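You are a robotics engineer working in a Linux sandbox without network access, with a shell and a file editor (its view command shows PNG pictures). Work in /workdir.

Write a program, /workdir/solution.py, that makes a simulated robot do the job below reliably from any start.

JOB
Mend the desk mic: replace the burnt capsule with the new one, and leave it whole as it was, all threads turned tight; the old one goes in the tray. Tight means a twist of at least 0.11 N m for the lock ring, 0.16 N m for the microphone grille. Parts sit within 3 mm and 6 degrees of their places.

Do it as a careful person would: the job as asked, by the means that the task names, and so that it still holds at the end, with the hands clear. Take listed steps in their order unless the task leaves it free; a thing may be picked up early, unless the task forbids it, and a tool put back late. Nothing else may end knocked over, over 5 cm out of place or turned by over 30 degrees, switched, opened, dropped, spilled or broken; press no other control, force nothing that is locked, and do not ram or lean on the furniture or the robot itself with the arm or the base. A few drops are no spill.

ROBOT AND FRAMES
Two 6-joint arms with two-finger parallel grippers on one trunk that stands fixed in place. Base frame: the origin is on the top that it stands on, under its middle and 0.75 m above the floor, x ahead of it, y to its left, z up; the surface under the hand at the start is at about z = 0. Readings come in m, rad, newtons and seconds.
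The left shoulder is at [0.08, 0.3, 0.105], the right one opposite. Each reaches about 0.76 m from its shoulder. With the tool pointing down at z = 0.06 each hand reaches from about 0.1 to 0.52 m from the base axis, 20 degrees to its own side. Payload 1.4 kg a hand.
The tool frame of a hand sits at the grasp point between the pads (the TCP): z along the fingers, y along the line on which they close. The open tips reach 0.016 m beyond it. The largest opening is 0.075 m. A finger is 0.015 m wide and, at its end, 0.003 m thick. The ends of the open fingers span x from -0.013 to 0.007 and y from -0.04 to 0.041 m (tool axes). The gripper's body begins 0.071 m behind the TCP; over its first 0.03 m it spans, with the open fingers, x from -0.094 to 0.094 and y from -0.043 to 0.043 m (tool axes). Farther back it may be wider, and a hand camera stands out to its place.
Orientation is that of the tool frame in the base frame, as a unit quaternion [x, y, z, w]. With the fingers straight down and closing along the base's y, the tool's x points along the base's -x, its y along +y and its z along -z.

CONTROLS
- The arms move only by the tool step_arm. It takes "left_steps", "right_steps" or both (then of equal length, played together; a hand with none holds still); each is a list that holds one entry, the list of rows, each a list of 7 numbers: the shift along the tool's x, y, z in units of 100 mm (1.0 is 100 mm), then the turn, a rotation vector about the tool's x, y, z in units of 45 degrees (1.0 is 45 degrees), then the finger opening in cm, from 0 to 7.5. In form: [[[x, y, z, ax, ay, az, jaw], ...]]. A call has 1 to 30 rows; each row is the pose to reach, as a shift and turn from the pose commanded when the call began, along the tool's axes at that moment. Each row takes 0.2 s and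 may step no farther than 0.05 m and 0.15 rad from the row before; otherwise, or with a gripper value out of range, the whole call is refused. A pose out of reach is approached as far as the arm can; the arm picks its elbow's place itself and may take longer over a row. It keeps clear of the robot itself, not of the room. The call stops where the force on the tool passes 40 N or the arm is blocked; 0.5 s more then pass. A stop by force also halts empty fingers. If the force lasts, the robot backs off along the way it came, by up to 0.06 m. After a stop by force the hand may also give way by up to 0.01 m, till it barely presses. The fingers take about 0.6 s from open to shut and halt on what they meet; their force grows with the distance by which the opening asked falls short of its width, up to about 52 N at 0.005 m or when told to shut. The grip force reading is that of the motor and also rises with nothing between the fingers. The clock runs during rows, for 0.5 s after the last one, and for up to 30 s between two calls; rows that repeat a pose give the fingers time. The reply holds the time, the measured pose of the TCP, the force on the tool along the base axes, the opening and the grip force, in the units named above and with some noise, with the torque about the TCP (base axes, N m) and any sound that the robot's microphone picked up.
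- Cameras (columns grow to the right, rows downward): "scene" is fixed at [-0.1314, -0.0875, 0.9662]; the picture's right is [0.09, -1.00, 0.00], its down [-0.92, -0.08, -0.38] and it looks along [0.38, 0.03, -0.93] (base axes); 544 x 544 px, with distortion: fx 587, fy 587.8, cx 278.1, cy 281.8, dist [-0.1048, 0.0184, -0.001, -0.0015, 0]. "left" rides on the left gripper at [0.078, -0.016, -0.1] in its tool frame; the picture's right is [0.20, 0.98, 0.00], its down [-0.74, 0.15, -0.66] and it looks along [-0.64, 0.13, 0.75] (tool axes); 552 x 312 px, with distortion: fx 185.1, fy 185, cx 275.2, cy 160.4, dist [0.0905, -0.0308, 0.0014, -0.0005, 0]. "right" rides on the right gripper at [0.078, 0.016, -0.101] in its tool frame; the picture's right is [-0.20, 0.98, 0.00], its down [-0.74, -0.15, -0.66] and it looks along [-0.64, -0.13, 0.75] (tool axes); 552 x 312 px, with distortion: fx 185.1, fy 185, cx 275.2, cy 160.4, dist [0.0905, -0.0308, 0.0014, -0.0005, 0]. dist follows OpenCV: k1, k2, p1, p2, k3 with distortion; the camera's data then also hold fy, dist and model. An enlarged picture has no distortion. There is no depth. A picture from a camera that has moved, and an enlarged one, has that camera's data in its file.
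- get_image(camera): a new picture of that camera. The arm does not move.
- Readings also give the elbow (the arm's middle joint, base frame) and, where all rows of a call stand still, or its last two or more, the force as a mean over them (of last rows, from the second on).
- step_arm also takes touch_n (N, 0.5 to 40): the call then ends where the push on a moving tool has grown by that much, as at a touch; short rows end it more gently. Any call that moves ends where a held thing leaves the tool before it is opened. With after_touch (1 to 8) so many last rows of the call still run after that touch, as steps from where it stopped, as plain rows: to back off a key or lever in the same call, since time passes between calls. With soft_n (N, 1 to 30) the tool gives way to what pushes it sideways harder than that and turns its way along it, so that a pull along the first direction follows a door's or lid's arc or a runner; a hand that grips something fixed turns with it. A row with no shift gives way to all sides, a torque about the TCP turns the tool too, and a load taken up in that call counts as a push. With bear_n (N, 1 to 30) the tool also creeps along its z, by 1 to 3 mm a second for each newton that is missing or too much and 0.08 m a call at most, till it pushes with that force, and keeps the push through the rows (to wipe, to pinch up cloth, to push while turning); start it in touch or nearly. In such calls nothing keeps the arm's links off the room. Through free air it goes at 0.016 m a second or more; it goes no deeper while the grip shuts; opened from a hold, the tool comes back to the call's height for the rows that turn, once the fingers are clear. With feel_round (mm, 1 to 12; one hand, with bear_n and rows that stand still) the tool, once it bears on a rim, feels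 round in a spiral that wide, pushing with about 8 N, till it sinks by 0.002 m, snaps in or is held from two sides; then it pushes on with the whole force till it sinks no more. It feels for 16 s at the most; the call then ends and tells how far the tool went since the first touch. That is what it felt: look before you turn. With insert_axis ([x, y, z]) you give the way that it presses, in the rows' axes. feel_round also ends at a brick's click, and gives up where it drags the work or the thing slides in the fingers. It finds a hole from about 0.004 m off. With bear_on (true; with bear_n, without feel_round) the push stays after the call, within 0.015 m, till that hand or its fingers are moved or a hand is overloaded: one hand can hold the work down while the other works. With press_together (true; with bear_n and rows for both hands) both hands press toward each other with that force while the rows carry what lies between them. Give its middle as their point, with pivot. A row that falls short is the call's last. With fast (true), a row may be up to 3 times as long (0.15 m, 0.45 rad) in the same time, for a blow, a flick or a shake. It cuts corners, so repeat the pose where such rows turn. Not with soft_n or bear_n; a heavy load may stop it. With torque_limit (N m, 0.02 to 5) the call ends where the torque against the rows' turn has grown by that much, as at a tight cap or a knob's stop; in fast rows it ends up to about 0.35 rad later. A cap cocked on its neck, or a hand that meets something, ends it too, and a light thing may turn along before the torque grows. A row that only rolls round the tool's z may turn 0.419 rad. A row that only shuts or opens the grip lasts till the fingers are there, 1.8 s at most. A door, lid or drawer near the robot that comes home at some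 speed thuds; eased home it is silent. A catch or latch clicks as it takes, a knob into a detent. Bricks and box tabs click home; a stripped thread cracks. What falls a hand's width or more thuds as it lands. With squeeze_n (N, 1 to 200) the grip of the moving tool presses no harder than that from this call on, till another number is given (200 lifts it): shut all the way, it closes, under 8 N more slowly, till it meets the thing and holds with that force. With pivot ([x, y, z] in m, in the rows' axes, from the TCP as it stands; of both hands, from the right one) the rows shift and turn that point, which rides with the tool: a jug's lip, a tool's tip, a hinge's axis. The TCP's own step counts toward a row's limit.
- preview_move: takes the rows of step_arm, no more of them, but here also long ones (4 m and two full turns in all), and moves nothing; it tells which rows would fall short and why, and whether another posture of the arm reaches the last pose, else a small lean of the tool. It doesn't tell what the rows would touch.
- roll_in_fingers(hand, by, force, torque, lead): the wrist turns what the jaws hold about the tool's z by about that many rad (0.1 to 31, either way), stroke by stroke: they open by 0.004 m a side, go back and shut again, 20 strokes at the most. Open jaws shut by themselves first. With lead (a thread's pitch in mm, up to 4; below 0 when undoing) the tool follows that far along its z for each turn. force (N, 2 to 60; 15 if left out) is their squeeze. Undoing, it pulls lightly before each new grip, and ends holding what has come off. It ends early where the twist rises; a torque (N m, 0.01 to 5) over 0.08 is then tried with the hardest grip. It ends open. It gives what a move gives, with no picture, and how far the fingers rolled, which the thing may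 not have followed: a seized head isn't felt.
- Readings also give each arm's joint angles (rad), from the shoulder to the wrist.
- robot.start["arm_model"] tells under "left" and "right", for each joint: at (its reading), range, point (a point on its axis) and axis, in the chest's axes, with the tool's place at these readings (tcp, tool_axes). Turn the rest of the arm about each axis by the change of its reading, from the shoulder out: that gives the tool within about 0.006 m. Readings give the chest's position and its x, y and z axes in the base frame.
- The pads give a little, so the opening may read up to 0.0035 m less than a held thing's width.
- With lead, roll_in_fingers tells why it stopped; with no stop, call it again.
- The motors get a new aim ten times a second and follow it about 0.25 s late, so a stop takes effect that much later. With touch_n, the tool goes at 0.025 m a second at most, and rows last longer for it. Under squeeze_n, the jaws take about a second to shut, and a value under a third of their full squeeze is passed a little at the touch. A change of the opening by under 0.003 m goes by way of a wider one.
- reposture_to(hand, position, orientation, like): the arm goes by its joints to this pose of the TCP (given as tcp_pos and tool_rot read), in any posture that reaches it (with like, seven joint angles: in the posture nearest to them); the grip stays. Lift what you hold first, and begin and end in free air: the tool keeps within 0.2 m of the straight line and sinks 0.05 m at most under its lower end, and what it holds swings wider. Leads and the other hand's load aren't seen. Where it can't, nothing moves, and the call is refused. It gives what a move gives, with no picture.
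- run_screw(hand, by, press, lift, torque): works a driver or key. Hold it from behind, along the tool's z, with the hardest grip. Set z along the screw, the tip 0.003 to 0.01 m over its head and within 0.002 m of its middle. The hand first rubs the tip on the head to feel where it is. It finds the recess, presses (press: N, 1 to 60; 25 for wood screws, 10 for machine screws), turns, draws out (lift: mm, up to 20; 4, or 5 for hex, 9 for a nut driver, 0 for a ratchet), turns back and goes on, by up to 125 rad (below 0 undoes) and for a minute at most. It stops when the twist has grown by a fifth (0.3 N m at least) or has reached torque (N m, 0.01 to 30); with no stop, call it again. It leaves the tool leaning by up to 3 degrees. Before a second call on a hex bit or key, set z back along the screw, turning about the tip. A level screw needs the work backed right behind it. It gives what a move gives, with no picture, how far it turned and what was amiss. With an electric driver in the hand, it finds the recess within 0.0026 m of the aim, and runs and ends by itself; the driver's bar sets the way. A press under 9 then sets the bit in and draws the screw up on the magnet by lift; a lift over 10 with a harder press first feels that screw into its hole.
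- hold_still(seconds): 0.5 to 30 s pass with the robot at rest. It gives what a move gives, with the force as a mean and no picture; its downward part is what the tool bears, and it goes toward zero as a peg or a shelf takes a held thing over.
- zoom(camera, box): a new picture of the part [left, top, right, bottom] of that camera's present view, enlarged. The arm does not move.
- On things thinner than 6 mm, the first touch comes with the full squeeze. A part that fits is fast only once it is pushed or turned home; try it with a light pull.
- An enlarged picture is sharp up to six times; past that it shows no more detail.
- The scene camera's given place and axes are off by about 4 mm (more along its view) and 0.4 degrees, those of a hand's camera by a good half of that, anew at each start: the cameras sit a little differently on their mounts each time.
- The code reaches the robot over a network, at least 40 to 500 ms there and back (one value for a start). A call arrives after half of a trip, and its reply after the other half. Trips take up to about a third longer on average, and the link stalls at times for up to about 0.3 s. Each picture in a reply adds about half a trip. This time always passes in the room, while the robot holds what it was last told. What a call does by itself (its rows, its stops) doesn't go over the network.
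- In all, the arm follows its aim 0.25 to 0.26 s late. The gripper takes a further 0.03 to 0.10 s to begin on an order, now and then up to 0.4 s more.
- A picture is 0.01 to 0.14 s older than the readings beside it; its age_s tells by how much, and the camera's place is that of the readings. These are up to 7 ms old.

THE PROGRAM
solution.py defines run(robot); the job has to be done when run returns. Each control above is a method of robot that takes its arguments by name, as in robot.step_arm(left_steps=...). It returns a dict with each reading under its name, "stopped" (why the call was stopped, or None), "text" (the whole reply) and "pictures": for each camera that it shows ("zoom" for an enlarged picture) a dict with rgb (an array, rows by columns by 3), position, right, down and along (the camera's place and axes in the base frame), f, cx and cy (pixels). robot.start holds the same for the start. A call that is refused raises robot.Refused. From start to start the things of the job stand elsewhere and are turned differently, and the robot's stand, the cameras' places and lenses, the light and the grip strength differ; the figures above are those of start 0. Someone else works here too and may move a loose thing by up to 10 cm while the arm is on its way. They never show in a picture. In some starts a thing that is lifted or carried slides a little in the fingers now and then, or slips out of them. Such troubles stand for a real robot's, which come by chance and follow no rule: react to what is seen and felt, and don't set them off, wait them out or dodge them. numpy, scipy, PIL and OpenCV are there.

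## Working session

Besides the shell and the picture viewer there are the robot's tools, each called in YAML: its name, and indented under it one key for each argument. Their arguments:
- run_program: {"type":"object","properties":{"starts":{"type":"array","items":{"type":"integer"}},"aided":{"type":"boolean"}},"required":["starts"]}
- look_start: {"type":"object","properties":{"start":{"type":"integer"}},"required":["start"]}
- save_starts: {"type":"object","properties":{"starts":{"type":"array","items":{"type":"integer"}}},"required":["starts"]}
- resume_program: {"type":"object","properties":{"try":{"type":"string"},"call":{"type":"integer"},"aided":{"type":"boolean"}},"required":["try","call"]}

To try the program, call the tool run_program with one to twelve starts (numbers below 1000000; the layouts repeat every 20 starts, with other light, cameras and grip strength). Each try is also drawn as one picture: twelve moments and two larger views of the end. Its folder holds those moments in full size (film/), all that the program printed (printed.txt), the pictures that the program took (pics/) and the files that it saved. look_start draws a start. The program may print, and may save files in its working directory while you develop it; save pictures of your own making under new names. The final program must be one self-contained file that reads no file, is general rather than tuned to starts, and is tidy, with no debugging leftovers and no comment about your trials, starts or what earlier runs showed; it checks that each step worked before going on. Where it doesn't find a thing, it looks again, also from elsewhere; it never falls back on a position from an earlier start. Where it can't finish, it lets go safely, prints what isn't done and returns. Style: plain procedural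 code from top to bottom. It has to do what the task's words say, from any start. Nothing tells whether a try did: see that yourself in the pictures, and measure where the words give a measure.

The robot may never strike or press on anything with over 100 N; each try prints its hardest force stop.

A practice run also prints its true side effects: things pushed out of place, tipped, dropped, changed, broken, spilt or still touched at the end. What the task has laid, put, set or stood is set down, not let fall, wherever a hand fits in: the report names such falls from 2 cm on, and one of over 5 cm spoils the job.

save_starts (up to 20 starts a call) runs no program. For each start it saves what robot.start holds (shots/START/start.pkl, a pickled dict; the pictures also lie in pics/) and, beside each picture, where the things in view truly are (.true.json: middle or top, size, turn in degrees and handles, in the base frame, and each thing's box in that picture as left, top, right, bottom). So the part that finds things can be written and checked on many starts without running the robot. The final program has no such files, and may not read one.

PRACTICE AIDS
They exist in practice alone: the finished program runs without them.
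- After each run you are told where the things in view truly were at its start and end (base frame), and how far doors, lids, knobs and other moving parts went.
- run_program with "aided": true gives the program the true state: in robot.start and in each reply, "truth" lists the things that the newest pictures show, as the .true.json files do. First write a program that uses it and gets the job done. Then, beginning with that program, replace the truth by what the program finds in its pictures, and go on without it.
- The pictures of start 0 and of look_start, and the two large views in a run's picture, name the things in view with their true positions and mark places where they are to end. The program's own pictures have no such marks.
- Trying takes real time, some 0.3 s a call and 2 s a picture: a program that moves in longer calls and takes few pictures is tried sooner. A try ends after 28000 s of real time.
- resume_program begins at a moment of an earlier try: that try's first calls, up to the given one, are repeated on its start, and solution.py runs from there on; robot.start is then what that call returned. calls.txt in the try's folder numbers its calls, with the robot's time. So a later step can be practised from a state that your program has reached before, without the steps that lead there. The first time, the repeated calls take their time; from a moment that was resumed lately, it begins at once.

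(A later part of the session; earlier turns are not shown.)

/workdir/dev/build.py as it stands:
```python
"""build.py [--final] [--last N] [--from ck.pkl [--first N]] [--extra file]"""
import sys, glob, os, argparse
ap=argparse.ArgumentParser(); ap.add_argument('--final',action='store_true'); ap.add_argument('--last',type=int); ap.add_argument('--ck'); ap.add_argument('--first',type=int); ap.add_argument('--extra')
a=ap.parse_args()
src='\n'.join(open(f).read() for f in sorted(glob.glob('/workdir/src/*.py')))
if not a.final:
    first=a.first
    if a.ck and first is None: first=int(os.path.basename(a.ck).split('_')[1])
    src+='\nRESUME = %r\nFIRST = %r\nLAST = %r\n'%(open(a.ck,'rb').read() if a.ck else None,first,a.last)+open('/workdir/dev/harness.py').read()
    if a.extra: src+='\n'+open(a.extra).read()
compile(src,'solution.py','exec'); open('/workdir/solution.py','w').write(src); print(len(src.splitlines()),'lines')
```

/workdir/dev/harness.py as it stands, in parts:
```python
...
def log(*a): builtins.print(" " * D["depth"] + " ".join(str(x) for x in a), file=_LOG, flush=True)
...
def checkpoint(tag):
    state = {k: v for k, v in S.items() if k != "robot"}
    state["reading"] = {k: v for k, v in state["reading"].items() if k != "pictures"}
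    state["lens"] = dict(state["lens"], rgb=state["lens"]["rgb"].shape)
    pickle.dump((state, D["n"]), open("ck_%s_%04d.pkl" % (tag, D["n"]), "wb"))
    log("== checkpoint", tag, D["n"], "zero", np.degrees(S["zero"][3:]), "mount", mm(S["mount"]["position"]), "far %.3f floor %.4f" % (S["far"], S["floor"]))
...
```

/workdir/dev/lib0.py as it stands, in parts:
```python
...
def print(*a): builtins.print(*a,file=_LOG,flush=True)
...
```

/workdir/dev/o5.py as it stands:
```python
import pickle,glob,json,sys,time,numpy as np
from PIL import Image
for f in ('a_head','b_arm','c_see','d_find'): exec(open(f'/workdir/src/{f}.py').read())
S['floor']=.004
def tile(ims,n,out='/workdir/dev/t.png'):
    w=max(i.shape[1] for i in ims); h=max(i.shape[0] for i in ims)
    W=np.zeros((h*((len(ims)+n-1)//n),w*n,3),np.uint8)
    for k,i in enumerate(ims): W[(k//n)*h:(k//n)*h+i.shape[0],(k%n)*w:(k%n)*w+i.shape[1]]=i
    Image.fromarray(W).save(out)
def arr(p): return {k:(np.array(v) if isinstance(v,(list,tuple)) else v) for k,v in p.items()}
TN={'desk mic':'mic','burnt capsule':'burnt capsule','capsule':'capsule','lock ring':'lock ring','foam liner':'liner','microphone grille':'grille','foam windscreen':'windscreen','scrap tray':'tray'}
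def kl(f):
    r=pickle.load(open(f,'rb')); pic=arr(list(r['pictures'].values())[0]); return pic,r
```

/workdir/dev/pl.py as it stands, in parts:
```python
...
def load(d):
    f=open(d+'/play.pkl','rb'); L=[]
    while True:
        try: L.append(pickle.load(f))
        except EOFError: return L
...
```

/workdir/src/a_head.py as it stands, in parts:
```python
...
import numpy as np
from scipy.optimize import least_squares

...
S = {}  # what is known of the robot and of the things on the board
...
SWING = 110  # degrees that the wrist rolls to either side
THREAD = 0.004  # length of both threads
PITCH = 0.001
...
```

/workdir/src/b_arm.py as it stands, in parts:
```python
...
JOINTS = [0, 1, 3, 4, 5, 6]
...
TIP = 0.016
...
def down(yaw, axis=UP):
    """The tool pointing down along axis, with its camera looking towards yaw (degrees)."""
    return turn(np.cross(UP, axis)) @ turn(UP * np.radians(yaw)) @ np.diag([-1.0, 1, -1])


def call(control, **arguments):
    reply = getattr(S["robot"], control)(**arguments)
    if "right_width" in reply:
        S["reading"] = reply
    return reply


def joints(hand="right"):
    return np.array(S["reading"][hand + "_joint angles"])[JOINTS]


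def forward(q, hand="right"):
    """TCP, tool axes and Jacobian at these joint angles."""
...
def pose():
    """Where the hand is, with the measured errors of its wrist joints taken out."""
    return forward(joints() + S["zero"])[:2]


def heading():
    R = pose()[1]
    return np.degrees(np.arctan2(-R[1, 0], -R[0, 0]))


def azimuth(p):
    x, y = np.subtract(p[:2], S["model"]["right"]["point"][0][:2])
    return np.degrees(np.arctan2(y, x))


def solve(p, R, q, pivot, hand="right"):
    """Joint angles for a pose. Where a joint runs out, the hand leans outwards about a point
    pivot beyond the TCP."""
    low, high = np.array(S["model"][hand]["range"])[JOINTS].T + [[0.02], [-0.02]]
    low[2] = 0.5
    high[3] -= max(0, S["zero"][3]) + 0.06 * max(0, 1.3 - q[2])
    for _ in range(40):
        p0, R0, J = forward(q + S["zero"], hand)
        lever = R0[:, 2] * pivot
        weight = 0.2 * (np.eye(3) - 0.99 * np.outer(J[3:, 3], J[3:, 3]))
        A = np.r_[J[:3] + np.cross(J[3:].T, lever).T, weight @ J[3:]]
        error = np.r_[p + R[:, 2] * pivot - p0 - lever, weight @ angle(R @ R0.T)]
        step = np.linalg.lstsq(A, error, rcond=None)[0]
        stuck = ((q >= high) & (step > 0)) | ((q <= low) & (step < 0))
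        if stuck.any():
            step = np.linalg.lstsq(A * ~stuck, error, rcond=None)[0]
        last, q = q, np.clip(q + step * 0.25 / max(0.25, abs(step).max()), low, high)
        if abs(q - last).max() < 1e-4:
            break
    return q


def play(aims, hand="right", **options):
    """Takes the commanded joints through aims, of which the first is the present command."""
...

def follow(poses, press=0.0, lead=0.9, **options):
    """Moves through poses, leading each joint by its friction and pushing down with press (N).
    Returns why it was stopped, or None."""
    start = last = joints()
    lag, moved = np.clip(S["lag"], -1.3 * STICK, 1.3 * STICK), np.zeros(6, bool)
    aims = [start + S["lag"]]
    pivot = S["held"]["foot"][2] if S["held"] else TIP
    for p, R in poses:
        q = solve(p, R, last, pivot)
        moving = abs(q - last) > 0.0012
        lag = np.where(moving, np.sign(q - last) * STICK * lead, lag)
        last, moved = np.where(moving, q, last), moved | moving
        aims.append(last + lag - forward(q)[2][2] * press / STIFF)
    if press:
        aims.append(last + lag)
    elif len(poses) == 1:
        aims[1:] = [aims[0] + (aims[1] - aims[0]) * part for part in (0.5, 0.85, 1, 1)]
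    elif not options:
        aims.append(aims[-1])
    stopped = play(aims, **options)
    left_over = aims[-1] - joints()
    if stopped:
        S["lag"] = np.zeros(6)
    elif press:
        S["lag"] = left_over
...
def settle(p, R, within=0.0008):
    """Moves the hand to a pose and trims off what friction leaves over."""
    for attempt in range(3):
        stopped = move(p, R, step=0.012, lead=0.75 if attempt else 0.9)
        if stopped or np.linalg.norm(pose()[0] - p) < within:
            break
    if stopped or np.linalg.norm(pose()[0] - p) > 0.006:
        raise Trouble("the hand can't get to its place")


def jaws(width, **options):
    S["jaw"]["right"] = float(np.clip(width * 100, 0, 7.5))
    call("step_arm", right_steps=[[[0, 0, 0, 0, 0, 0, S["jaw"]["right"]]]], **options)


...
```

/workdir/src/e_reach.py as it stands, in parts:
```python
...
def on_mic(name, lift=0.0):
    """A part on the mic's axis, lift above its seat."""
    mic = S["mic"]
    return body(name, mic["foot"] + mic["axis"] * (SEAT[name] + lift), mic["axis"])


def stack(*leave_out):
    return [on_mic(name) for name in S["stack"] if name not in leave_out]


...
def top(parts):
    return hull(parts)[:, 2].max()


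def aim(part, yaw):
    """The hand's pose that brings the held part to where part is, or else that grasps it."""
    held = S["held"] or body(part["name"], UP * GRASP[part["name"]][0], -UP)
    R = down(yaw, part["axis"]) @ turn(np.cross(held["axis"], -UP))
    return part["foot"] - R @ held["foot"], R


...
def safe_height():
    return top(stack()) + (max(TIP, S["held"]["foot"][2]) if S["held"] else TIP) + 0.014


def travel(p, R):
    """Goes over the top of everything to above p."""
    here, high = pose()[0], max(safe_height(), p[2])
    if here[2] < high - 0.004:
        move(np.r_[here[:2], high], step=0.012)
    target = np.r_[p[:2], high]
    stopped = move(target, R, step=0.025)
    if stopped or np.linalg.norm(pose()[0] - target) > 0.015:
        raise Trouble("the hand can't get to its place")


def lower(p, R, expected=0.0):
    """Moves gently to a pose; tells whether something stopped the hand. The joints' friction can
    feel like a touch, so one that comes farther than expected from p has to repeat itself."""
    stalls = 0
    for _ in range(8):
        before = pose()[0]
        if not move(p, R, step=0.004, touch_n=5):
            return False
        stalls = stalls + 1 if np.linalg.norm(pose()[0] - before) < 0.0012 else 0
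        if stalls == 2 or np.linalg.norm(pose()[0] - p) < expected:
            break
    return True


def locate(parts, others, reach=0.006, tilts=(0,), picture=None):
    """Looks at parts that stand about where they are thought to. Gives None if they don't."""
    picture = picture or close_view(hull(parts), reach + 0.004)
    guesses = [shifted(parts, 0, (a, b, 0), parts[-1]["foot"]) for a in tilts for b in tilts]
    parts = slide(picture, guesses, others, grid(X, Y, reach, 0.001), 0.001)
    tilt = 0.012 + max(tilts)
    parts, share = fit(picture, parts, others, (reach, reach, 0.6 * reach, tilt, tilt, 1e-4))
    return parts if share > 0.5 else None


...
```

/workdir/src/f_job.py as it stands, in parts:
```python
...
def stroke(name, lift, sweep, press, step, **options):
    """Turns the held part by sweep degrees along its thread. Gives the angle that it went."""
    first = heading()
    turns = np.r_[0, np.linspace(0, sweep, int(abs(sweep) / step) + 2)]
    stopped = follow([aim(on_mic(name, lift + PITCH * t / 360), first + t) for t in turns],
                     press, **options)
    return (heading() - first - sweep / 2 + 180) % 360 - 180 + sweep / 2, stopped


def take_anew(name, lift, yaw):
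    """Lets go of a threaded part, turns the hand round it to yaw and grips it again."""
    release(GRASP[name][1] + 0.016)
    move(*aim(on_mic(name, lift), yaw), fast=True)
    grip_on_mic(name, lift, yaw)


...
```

View /workdir/dev/t.png

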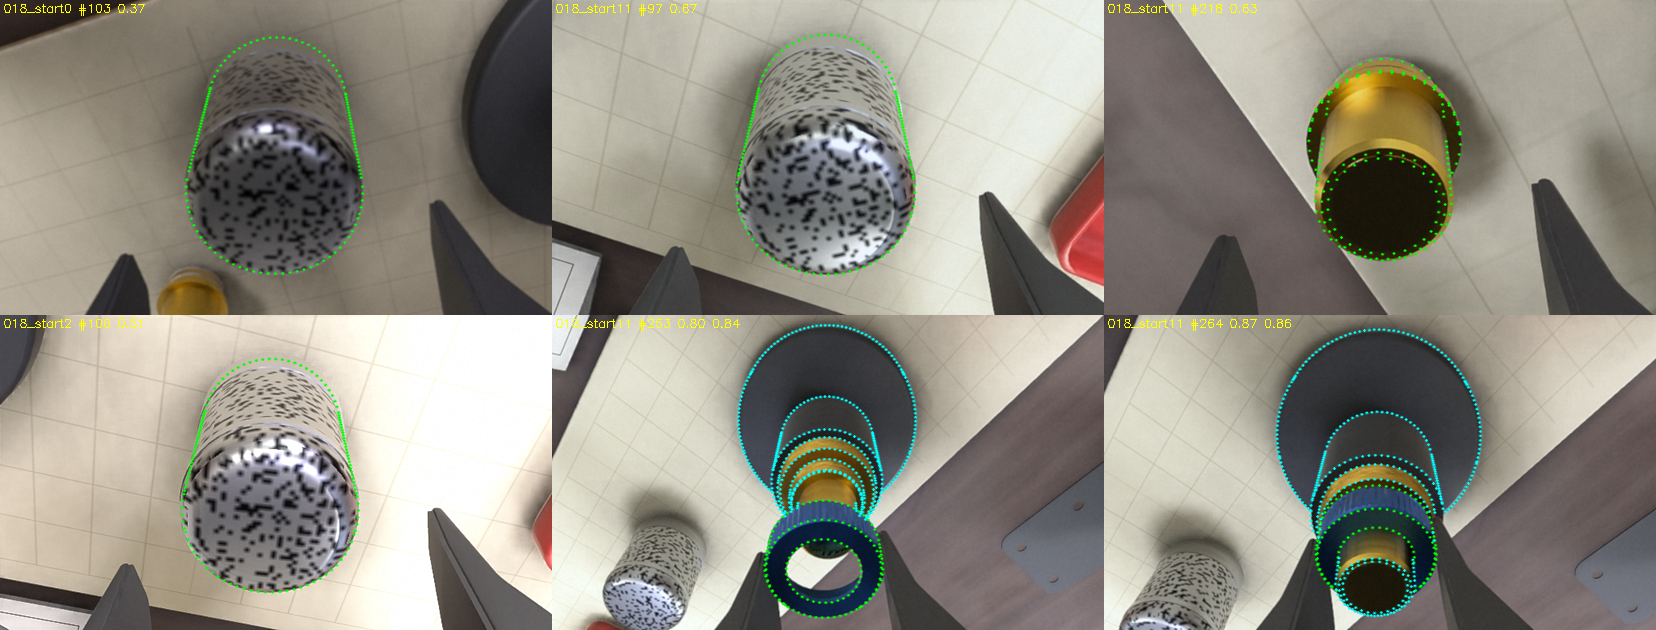

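```bash
cd /workdir && cat > dev/q1.py <<'E'
exec(open('/workdir/dev/o5.py').read())
np.set_printoptions(precision=3,suppress=True,linewidth=200)
import sys
d=sys.argv[1]
st,n=pickle.load(open(sorted(glob.glob(d+'/ck_*'))[-1],'rb')); S.update(st)
f=open(d+'/play.pkl','rb'); L=[]
while True:
    try: L.append(pickle.load(f))
    except EOFError: break
print(np.array(S['model']['right']['range'])[JOINTS].T, S['zero'])
for r in L[-int(sys.argv[2]):]:
    print(r['n'],'q0',r['q0']); print('   a0',r['aims'][0]); print('   a1',r['aims'][-1]); print('   q1',r['q1'], forward(r['aims'][-1])[0], forward(r['q1'])[0], r['pos'])
E
python3 dev/q1.py runs/018_start2 3; python3 dev/q1.py runs/018_start5 2;  python3 dev/q1.py runs/018_start11 0 | grep -A3 -E "^20[0-7] "
```

```text
[[-2.583 -1.536  0.035 -1.536  0.035 -2.059]
 [ 3.019  2.059  3.054  1.536  3.107  2.059]] [ 0.     0.     0.    -0.023  0.011  0.017]
214 q0 [ 0.621 -0.007  1.752  1.414  1.562  0.782]
   a0 [ 0.618 -0.014  1.759  1.408  1.568  0.788]
   a1 [ 1.176  0.75   0.706  1.48   1.554 -0.023]
   q1 [ 1.175  0.724  0.74   1.48   1.553 -0.01 ] [0.228 0.109 0.142] [0.226 0.103 0.144] [0.226, 0.1033, 0.1447]
215 q0 [ 1.175  0.724  0.74   1.48   1.553 -0.01 ]
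   a0 [ 1.178  0.731  0.733  1.474  1.547 -0.016]
   a1 [ 1.178  0.731  0.733  1.474  1.547 -0.016]
   q1 [ 1.175  0.724  0.74   1.48   1.553 -0.01 ] [0.225 0.107 0.143] [0.226 0.103 0.144] [0.2259, 0.1034, 0.1447]
217 q0 [ 1.175  0.724  0.74   1.48   1.553 -0.01 ]
   a0 [ 1.178  0.731  0.733  1.474  1.547 -0.016]
   a1 [ 1.181  0.875  0.492  1.461  1.566 -0.023]
   q1 [ 1.176  0.871  0.492  1.464  1.564 -0.021] [0.244 0.146 0.141] [0.245 0.145 0.142] [0.2449, 0.1445, 0.1422]
[[-2.583 -1.536  0.035 -1.536  0.035 -2.059]
 [ 3.019  2.059  3.054  1.536  3.107  2.059]] [0.    0.    0.    0.054 0.029 0.009]
209 q0 [0.78  0.065 1.67  1.361 1.545 0.953]
   a0 [0.777 0.058 1.677 1.355 1.551 0.959]
   a1 [0.777 0.058 1.677 1.355 1.551 0.959]
   q1 [0.78  0.065 1.672 1.361 1.545 0.953] [ 0.228 -0.08   0.147] [ 0.226 -0.079  0.147] [0.2264, -0.0792, 0.1471]
212 q0 [0.78  0.065 1.672 1.361 1.545 0.953]
   a0 [0.777 0.058 1.679 1.355 1.551 0.959]
   a1 [ 1.188  0.867  0.492  1.411  1.537 -0.014]
   q1 [ 1.189  0.871  0.487  1.414  1.541 -0.007] [0.24  0.16  0.146] [0.24  0.161 0.146] [0.2402, 0.1605, 0.1459]
200 q0 [ 0.44  -0.094  1.84   1.438  1.597  0.684]
   a0 [ 0.437 -0.101  1.829  1.444  1.603  0.69 ]
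   a1 [1.146 0.6   0.955 1.494 1.584 0.059]
   q1 [1.145 0.595 0.951 1.503 1.581 0.072] [0.221 0.057 0.143] [0.22  0.056 0.146] [0.2199, 0.0556, 0.1461]
201 q0 [1.145 0.595 0.951 1.503 1.581 0.072]
   a0 [1.148 0.602 0.944 1.497 1.575 0.066]
   a1 [1.148 0.581 0.969 1.488 1.575 0.066]
   q1 [1.145 0.595 0.965 1.503 1.581 0.072] [0.218 0.056 0.147] [0.219 0.053 0.143] [0.2192, 0.0536, 0.1431]
204 q0 [1.145 0.595 0.965 1.503 1.581 0.072]
   a0 [1.148 0.584 0.972 1.493 1.575 0.066]
   a1 [1.139 0.581 0.977 1.489 1.597 0.059]
   q1 [1.138 0.595 0.969 1.499 1.59  0.059] [0.224 0.051 0.146] [0.223 0.051 0.142] [0.2226, 0.0516, 0.1424]
205 q0 [1.138 0.595 0.969 1.499 1.59  0.059]
   a0 [1.135 0.584 0.976 1.493 1.596 0.053]
   a1 [1.146 0.722 1.007 1.453 1.596 0.071]
   q1 [1.147 0.703 1.012 1.45  1.597 0.066] [0.223 0.057 0.085] [0.223 0.057 0.091] [0.2226, 0.0567, 0.0912]
206 q0 [1.147 0.703 1.012 1.45  1.597 0.066]
   a0 [1.15  0.71  1.019 1.444 1.603 0.072]
   a1 [1.139 0.717 1.096 1.37  1.584 0.072]
   q1 [1.138 0.714 1.079 1.382 1.588 0.068] [0.223 0.056 0.065] [0.225 0.057 0.07 ] [0.2248, 0.0571, 0.071]
207 q0 [1.138 0.714 1.079 1.382 1.588 0.068]
   a0 [1.135 0.721 1.086 1.376 1.582 0.074]
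   a1 [1.145 0.729 1.238 1.215 1.596 0.059]
   q1 [1.141 0.714 1.159 1.312 1.592 0.066] [0.223 0.056 0.024] [0.223 0.054 0.051] [0.2227, 0.0549, 0.051]
```

```bash
cd /workdir && cat > dev/q2.py <<'E'
exec(open('/workdir/dev/o5.py').read())
np.set_printoptions(precision=4,suppress=True,linewidth=200)
st,n=pickle.load(open(sorted(glob.glob('runs/018_start2/ck_*'))[-1],'rb')); S.update(st)
q=np.array([1.175,0.724,0.74,1.48,1.553,-0.01])
for y in (.1,.11,.12,.13,.15,.18,.22,.26):
  for z in (.145,.1,.05):
    p=np.array([.235,y,z]); R=down(67)
    r=solve(p,R,q,.036); P,Q,_=forward(r+S['zero'])
    print(y,z,r,(P+Q[:,2]*.036-p-R[:,2]*.036)*1000,np.degrees(np.arccos(-Q[2,2])))
E
python3 dev/q2.py
```

```text
0.1 0.145 [ 1.1593  0.8636  0.5     1.4823  1.5597 -0.0264] [22.5476 51.6555  0.5381] 18.25835839403441
0.1 0.1 [ 1.1594  0.9713  0.5     1.4823  1.5598 -0.0264] [21.6467 49.5908 -5.3245] 12.086864905617983
0.1 0.05 [ 1.1594  0.9164  0.7971  1.451   1.5596 -0.027 ] [-0. -0. -0.] 0.00029074346124480135
0.11 0.145 [ 1.1675  0.8638  0.5     1.4823  1.5597 -0.0187] [18.5195 43.3954  0.4403] 18.246576545009805
0.11 0.1 [ 1.1675  0.9692  0.5     1.4823  1.5597 -0.0187] [17.6729 41.411  -4.3371] 12.207116126452608
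0.11 0.05 [ 1.1675  0.9639  0.7073  1.4823  1.5596 -0.0188] [-0.     -0.0001 -0.0001] 0.6324353436418256
0.12 0.145 [ 1.1754  0.864   0.5     1.4823  1.5596 -0.0112] [14.6275 35.0391  0.3463] 18.23515523712046
0.12 0.1 [ 1.1754  0.9672  0.5     1.4823  1.5596 -0.0112] [13.831  33.131  -3.3858] 12.322878366163362
0.12 0.05 [ 1.1754  0.9872  0.6599  1.4823  1.5596 -0.0109] [-0.0001 -0.0003 -0.0002] 2.0125013123786744
0.13 0.145 [ 1.183   0.8642  0.5     1.4823  1.5596 -0.0038] [10.8653 26.5936  0.2558] 18.22407689362838
0.13 0.1 [ 1.183   0.9653  0.5     1.4823  1.5596 -0.0037] [10.1154 24.7578 -2.4705] 12.43417426680705
0.13 0.05 [ 1.183   1.0115  0.611   1.4823  1.5596 -0.0033] [-0.0002 -0.0006 -0.0004] 3.4294600847307346
0.15 0.145 [1.1974 0.8646 0.5    1.4823 1.5596 0.0107] [3.7073 9.4595 0.0851] 18.202884335782866
0.15 0.1 [1.1974 0.9616 0.5    1.4823 1.5596 0.0108] [ 3.0403  7.7576 -0.7402] 12.64432126423646
0.15 0.05 [1.1974 1.063  0.5077 1.4823 1.5596 0.011 ] [-0.0005 -0.0012 -0.0007] 6.392571755073745
0.18 0.145 [1.2171 0.8651 0.5    1.4823 1.5598 0.0317] [ -6.195  -16.7686  -0.1483] 18.17331401027168
0.18 0.1 [1.2171 0.9566 0.5    1.4823 1.5598 0.0318] [ -6.7587 -18.2936   1.6272] 12.93129521435573
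0.18 0.05 [1.2171 1.0566 0.5    1.4823 1.56   0.0322] [ -8.9367 -24.1869   4.7803] 7.202790469130527
0.22 0.145 [1.2404 0.8657 0.5    1.4823 1.5603 0.0586] [-18.0415 -52.5374  -0.4228] 18.137532806892537
0.22 0.1 [1.2405 0.9507 0.5    1.4823 1.5606 0.0588] [-18.4978 -53.8639   4.4151] 13.26846770747792
0.22 0.05 [1.2405 1.0762 0.5    1.248  1.5596 0.0541] [-0.0015 -0.0044 -0.0018] 19.50526626009831
0.26 0.145 [1.261  0.8663 0.5    1.4823 1.5613 0.085 ] [-28.5718 -89.0181  -0.6622] 18.10539429251069
0.26 0.1 [1.2611 0.9456 0.5    1.4823 1.5617 0.0853] [-28.9468 -90.18     6.854 ] 13.562878422465667
0.26 0.05 [1.2614 1.0326 0.5    1.4823 1.5624 0.0861] [-30.4031 -94.6995  15.9789] 8.579097614866328
```

```bash
cd /workdir && python3 - <<'E'
p='src/a_head.py'; s=open(p).read()
s=s.replace("from scipy.optimize import least_squares","from scipy.optimize import least_squares, lsq_linear")
open(p,'w').write(s)

p='src/b_arm.py'; s=open(p).read()
s=s.replace("""        step = np.linalg.lstsq(A, error, rcond=None)[0]
        stuck = ((q >= high) & (step > 0)) | ((q <= low) & (step < 0))
        if stuck.any():
            step = np.linalg.lstsq(A * ~stuck, error, rcond=None)[0]
        last, q = q, np.clip(q + step * 0.25 / max(0.25, abs(step).max()), low, high)
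        if abs(q - last).max() < 1e-4:
            break
""","""        step = lsq_linear(A, error, (low - q, high - q), "bvls").x
        q = q + step * 0.25 / max(0.25, abs(step).max())
        if abs(step).max() < 1e-4:
            break
""")
s=s.replace("""    pivot = S["held"]["foot"][2] if S["held"] else TIP
    for p, R in poses:
        q = solve(p, R, last, pivot)
""","""    for p, R in poses:
        q = solve(p, R, last, overhang())
""")
s=s.replace("""    if press:
        aims.append(last + lag)
    elif len(poses) == 1:
""","""    if len(poses) == 1:
""")
s=s.replace('''def follow(poses''','''def overhang():
    """How far the fingertips, or the foot of the part that they hold, lie beyond the TCP."""
    return S["held"]["foot"][2] if S["held"] else TIP


def off_by(p, R):
    here, axes = pose()
    return np.linalg.norm(p - here + (R - axes)[:, 2] * overhang())


def follow(poses''')
s=s.replace("if stopped or np.linalg.norm(pose()[0] - p) < within:","if stopped or off_by(p, R) < within:")
s=s.replace("if stopped or np.linalg.norm(pose()[0] - p) > 0.006:","if stopped or off_by(p, R) > 0.006:")
s=s.replace('''def jaws(width''','''def ease():
    """Takes the load off the joints."""
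    if S["lag"].any():
        play([joints() + S["lag"], joints()])
        S["lag"] = np.zeros(6)


def jaws(width''')
open(p,'w').write(s)

p='src/e_reach.py'; s=open(p).read()
s=s.replace("""    return top(stack()) + (max(TIP, S["held"]["foot"][2]) if S["held"] else TIP) + 0.014""","""    return top(stack()) + max(TIP, overhang()) + 0.014""")
s=s.replace("    if stopped or np.linalg.norm(pose()[0] - target) > 0.015:","    if stopped or off_by(target, R) > 0.015:")
s=s.replace("        if stalls == 2 or np.linalg.norm(pose()[0] - p) < expected:","        if stalls == 2 or off_by(p, R) < expected:")
s=s.replace("    return parts if share > 0.5 else None","    return parts if share > (0.25 if parts[0][\"name\"] == \"grille\" else 0.5) else None")
open(p,'w').write(s)

p='src/f_job.py'; s=open(p).read()
s=s.replace('''    """Turns the held part by sweep degrees along its thread. Gives the angle that it went."""''','''    """Turns the held part by sweep degrees along its thread, pushing down with press (N).
    Gives the angle that it went and the twist at the end, which is infinite after a stop."""''')
s=s.replace("""    return (heading() - first - sweep / 2 + 180) % 360 - 180 + sweep / 2, stopped
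""","""    twist = np.inf if stopped else S["reading"]["right_torque"][2]
    ease()
    return (heading() - first - sweep / 2 + 180) % 360 - 180 + sweep / 2, twist
""")
open(p,'w').write(s)
E
python3 dev/q2.py
cat > dev/x1.py <<'E'
def screw_home(name):
    yaw, turned = azimuth(S["mic"]["foot"]) + SWING, 0
    for _ in range(9):
        checkpoint("s")
        lift = max(0, THREAD + PITCH * turned / 360)
        went, twist = stroke(name, lift, -2 * SWING + 20, 7, 8, torque_limit=0.08)
        turned += went
        log("TURNED", turned)
        if twist > 0.13:
            went, twist = stroke(name, 0, -8, 7, 2)
            turned += went
            if twist > 0.15: break
        take_anew(name, max(0, THREAD + PITCH * turned / 360), yaw)
    take_anew(name, 0, yaw)
    checkpoint("t")
    log("-- curve")
    first = heading()
    for t in (0, 1, 2, 3, 4, 6, 8, 10):
        follow([aim(on_mic(name, 0), first - t)] * 3, 7)
        r = call("hold_still", seconds=0.5); log("    still", t, r["right_torque"], r["right_wrist_force"], "yaw %.1f" % heading())
    ease()
    if name == "lock ring":
        for lim, step in ((0.05, 2), (0.1, 2), (0.15, 2), (0.2, 2), (0.05, 8), (0.1, 8)):
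            log("-- limit", lim, step)
            stroke(name, 0, -24, 7, step, torque_limit=lim)
E
python3 dev/build.py --ck runs/018_start11/ck_06_0236.pkl --extra dev/x1.py
```

```text
0.1 0.145 [ 1.1594  0.6877  0.8024  1.4823  1.5596 -0.027 ] [-0.0006 -0.0014 -0.0019] 11.00993415862735
0.1 0.1 [ 1.1594  0.8013  0.7926  1.4823  1.5596 -0.027 ] [-0.0003 -0.0007 -0.0008] 5.068580176625719
0.1 0.05 [ 1.1594  0.9164  0.7971  1.451   1.5596 -0.027 ] [-0. -0. -0.] 0.00029074346124480135
0.11 0.145 [ 1.1675  0.715   0.7565  1.4823  1.5596 -0.0188] [-0.0007 -0.0016 -0.002 ] 12.073304979808842
0.11 0.1 [ 1.1675  0.8263  0.7466  1.4823  1.5596 -0.0188] [-0.0004 -0.0009 -0.0009] 6.266928560408003
0.11 0.05 [ 1.1675  0.9639  0.7073  1.4823  1.5596 -0.0188] [-0.     -0.0001 -0.0001] 0.6324353435040901
0.12 0.145 [ 1.1754  0.7429  0.7094  1.4823  1.5596 -0.0109] [-0.0008 -0.0018 -0.0021] 13.177663178442387
0.12 0.1 [ 1.1754  0.8519  0.6994  1.4823  1.5596 -0.0109] [-0.0005 -0.0011 -0.0011] 7.5015948923531175
0.12 0.05 [ 1.1754  0.9872  0.6599  1.4823  1.5596 -0.0109] [-0.0001 -0.0003 -0.0002] 2.0125013123370126
0.13 0.145 [ 1.183   0.7715  0.6608  1.4823  1.5596 -0.0033] [-0.0008 -0.002  -0.0023] 14.325832274284414
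0.13 0.1 [ 1.183   0.8783  0.6508  1.4823  1.5596 -0.0033] [-0.0006 -0.0014 -0.0012] 8.775742519157543
0.13 0.05 [ 1.183   1.0115  0.611   1.4823  1.5596 -0.0033] [-0.0002 -0.0006 -0.0004] 3.4294600786167164
0.15 0.145 [1.1974 0.8309 0.5588 1.4823 1.5596 0.011 ] [-0.001  -0.0026 -0.0026] 16.76806544428861
0.15 0.1 [1.1974 0.9338 0.5485 1.4823 1.5596 0.011 ] [-0.0008 -0.0019 -0.0015] 11.4583288141136
0.15 0.05 [1.1974 1.063  0.5077 1.4823 1.5596 0.011 ] [-0.0005 -0.0012 -0.0007] 6.392571471446481
0.18 0.145 [1.2171 0.8719 0.5    1.4173 1.5596 0.0307] [-0.0017 -0.0045 -0.0031] 21.507797050729167
0.18 0.1 [1.2171 0.9641 0.5    1.4111 1.5596 0.0308] [-0.0014 -0.0037 -0.002 ] 16.57822869701343
0.18 0.05 [1.2171 1.0672 0.5    1.3867 1.5596 0.0308] [-0.001  -0.0028 -0.0012] 12.071945179037323
0.22 0.145 [1.2405 0.8929 0.5    1.2774 1.5597 0.0541] [-0.002  -0.0058 -0.0038] 28.3166013072957
0.22 0.1 [1.2405 0.9789 0.5    1.2715 1.5596 0.0541] [-0.0018 -0.0051 -0.0027] 23.72977958046641
0.22 0.05 [1.2405 1.0762 0.5    1.248  1.5596 0.0541] [-0.0015 -0.0044 -0.0018] 19.505263881961177
0.26 0.145 [1.2611 0.9219 0.5    1.1306 1.5596 0.0747] [-0.0023 -0.0072 -0.0044] 35.06986564832314
0.26 0.1 [1.2611 1.0024 0.5    1.1248 1.5597 0.0747] [-0.0021 -0.0066 -0.0033] 30.789040018318655
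0.26 0.05 [1.2611 1.0945 0.5    1.1017 1.5596 0.0747] [-0.0019 -0.006  -0.0023] 26.83768977199887
1249 lines
```

resume_program:
  try: "runs/018_start11"
  call: 236
  aided: true

```text
start 11: the program ran to its end; ended at 1035 s after 323 calls; force stops 0; side effects: none; picture: runs/019_start11/film.png
truly, at the start (base frame, m): capsule middle [0.189, -0.385, 0.023], turned -135.0 degrees; foam windscreen middle [0.231, -0.185, 0.123], turned -90.0 degrees; microphone grille middle [0.231, -0.185, 0.111], turned -90.0 degrees; scrap tray top [0.231, 0.077, 0.01], turned -90.0 degrees; desk mic leaflet middle [0.433, -0.297, 0.115], turned -90.0 degrees; barrel plug middle [0.447, 0.322, 0.005], turned -80.0 degrees; speaker lead middle [0.425, 0.235, 0.002]; wooden plug middle [0.415, 0.225, 0.003], turned -90.0 degrees; small speaker middle [0.383, 0.212, 0.008], turned -104.0 degrees; red wire middle [0.363, 0.212, 0.012]; adapter cord middle [0.475, 0.253, 0.01]; tilde key middle [0.44, 0.177, 0.028], slid to -0.0 (shut 0.0, open 0.004); tab key middle [0.421, 0.17, 0.027], slid to -0.0 (shut 0.0, open 0.004); desk mic middle [0.231, -0.185, 0.051], turned -90.0 degrees; jack plug middle [0.39, 0.403, 0.005], turned -25.0 degrees; caps lock key middle [0.403, 0.165, 0.026], slid to -0.0 (shut 0.0, open 0.004)
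truly, at the end (base frame, m): foam windscreen middle [0.226, -0.181, 0.123], turned -90.0 degrees; microphone grille middle [0.226, -0.18, 0.111], turned -85.0 degrees; burnt capsule middle [0.221, 0.063, 0.027], turned -56.0 degrees; scrap tray top [0.231, 0.077, 0.01], turned -90.0 degrees; desk mic middle [0.226, -0.18, 0.051], turned -61.0 degrees; mute box middle [0.251, 0.574, 0.014], turned -74.0 degrees; plush toy middle [0.281, 0.478, 0.021]; cream project board middle [0.251, -0.185, 0.003], turned -90.0 degrees; mute box lead middle [0.343, 0.617, 0.066]; white test notes sheet middle [0.296, 0.696, 0.052], its own corners [[0.19, 0.768, 0.056], [0.264, 0.574, 0.028], [0.403, 0.626, 0.036], [0.327, 0.816, 0.086]], 100% lying open; patch cable middle [0.307, 0.403, 0.003]; jack plug middle [0.26, 0.342, 0.005], turned -91.0 degrees; microphone cable middle [0.391, 0.498, 0.005]; right control key middle [0.396, -0.094, 0.025], slid to -0.0 (shut 0.0, open 0.004); red tin lid middle [0.304, 0.717, 0.02], turned -72.0 degrees; menu key middle [0.394, -0.071, 0.025], slid to -0.0 (shut 0.0, open 0.004)
truly, parts that move: tilde key slides from 0 (shut) to 4 (open) mm: -0 at the start, -0 to -0 on the way, -0 at the end; tab key slides from 0 (shut) to 4 (open) mm: -0 at the start, -0 to -0 on the way, -0 at the end; caps lock key slides from 0 (shut) to 4 (open) mm: -0 at the start, -0 to -0 on the way, -0 at the end; mute button slides from 0 (shut) to 3 (open) mm: -0 at the start, -0 to -0 on the way, -0 at the end; right control key slides from 0 (shut) to 4 (open) mm: -0 at the start, -0 to -0 on the way, -0 at the end; menu key slides from 0 (shut) to 4 (open) mm: -0 at the start, -0 to -0 on the way, -0 at the end; function key slides from 0 (shut)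 to 4 (open) mm: -0 at the start, -0 to -0 on the way, -0 at the end; right shift key slides from 0 (shut) to 4 (open) mm: -0 at the start, -0 to -0 on the way, -0 at the end
```

```bash
cd /workdir; grep -v -E "rows (4|1) |fit#|T (capsule|burnt|liner|wind)|fast|checkpoint" runs/019_start11/log.txt | awk '/>> screw_home/{f=1} /seat_error/{f=0} f' | sed 's/the torque grew by the amount asked; the commanded pose is now the measured one//; s/(right hand)//' | cut -c1-170
```

```text
(no output)
```

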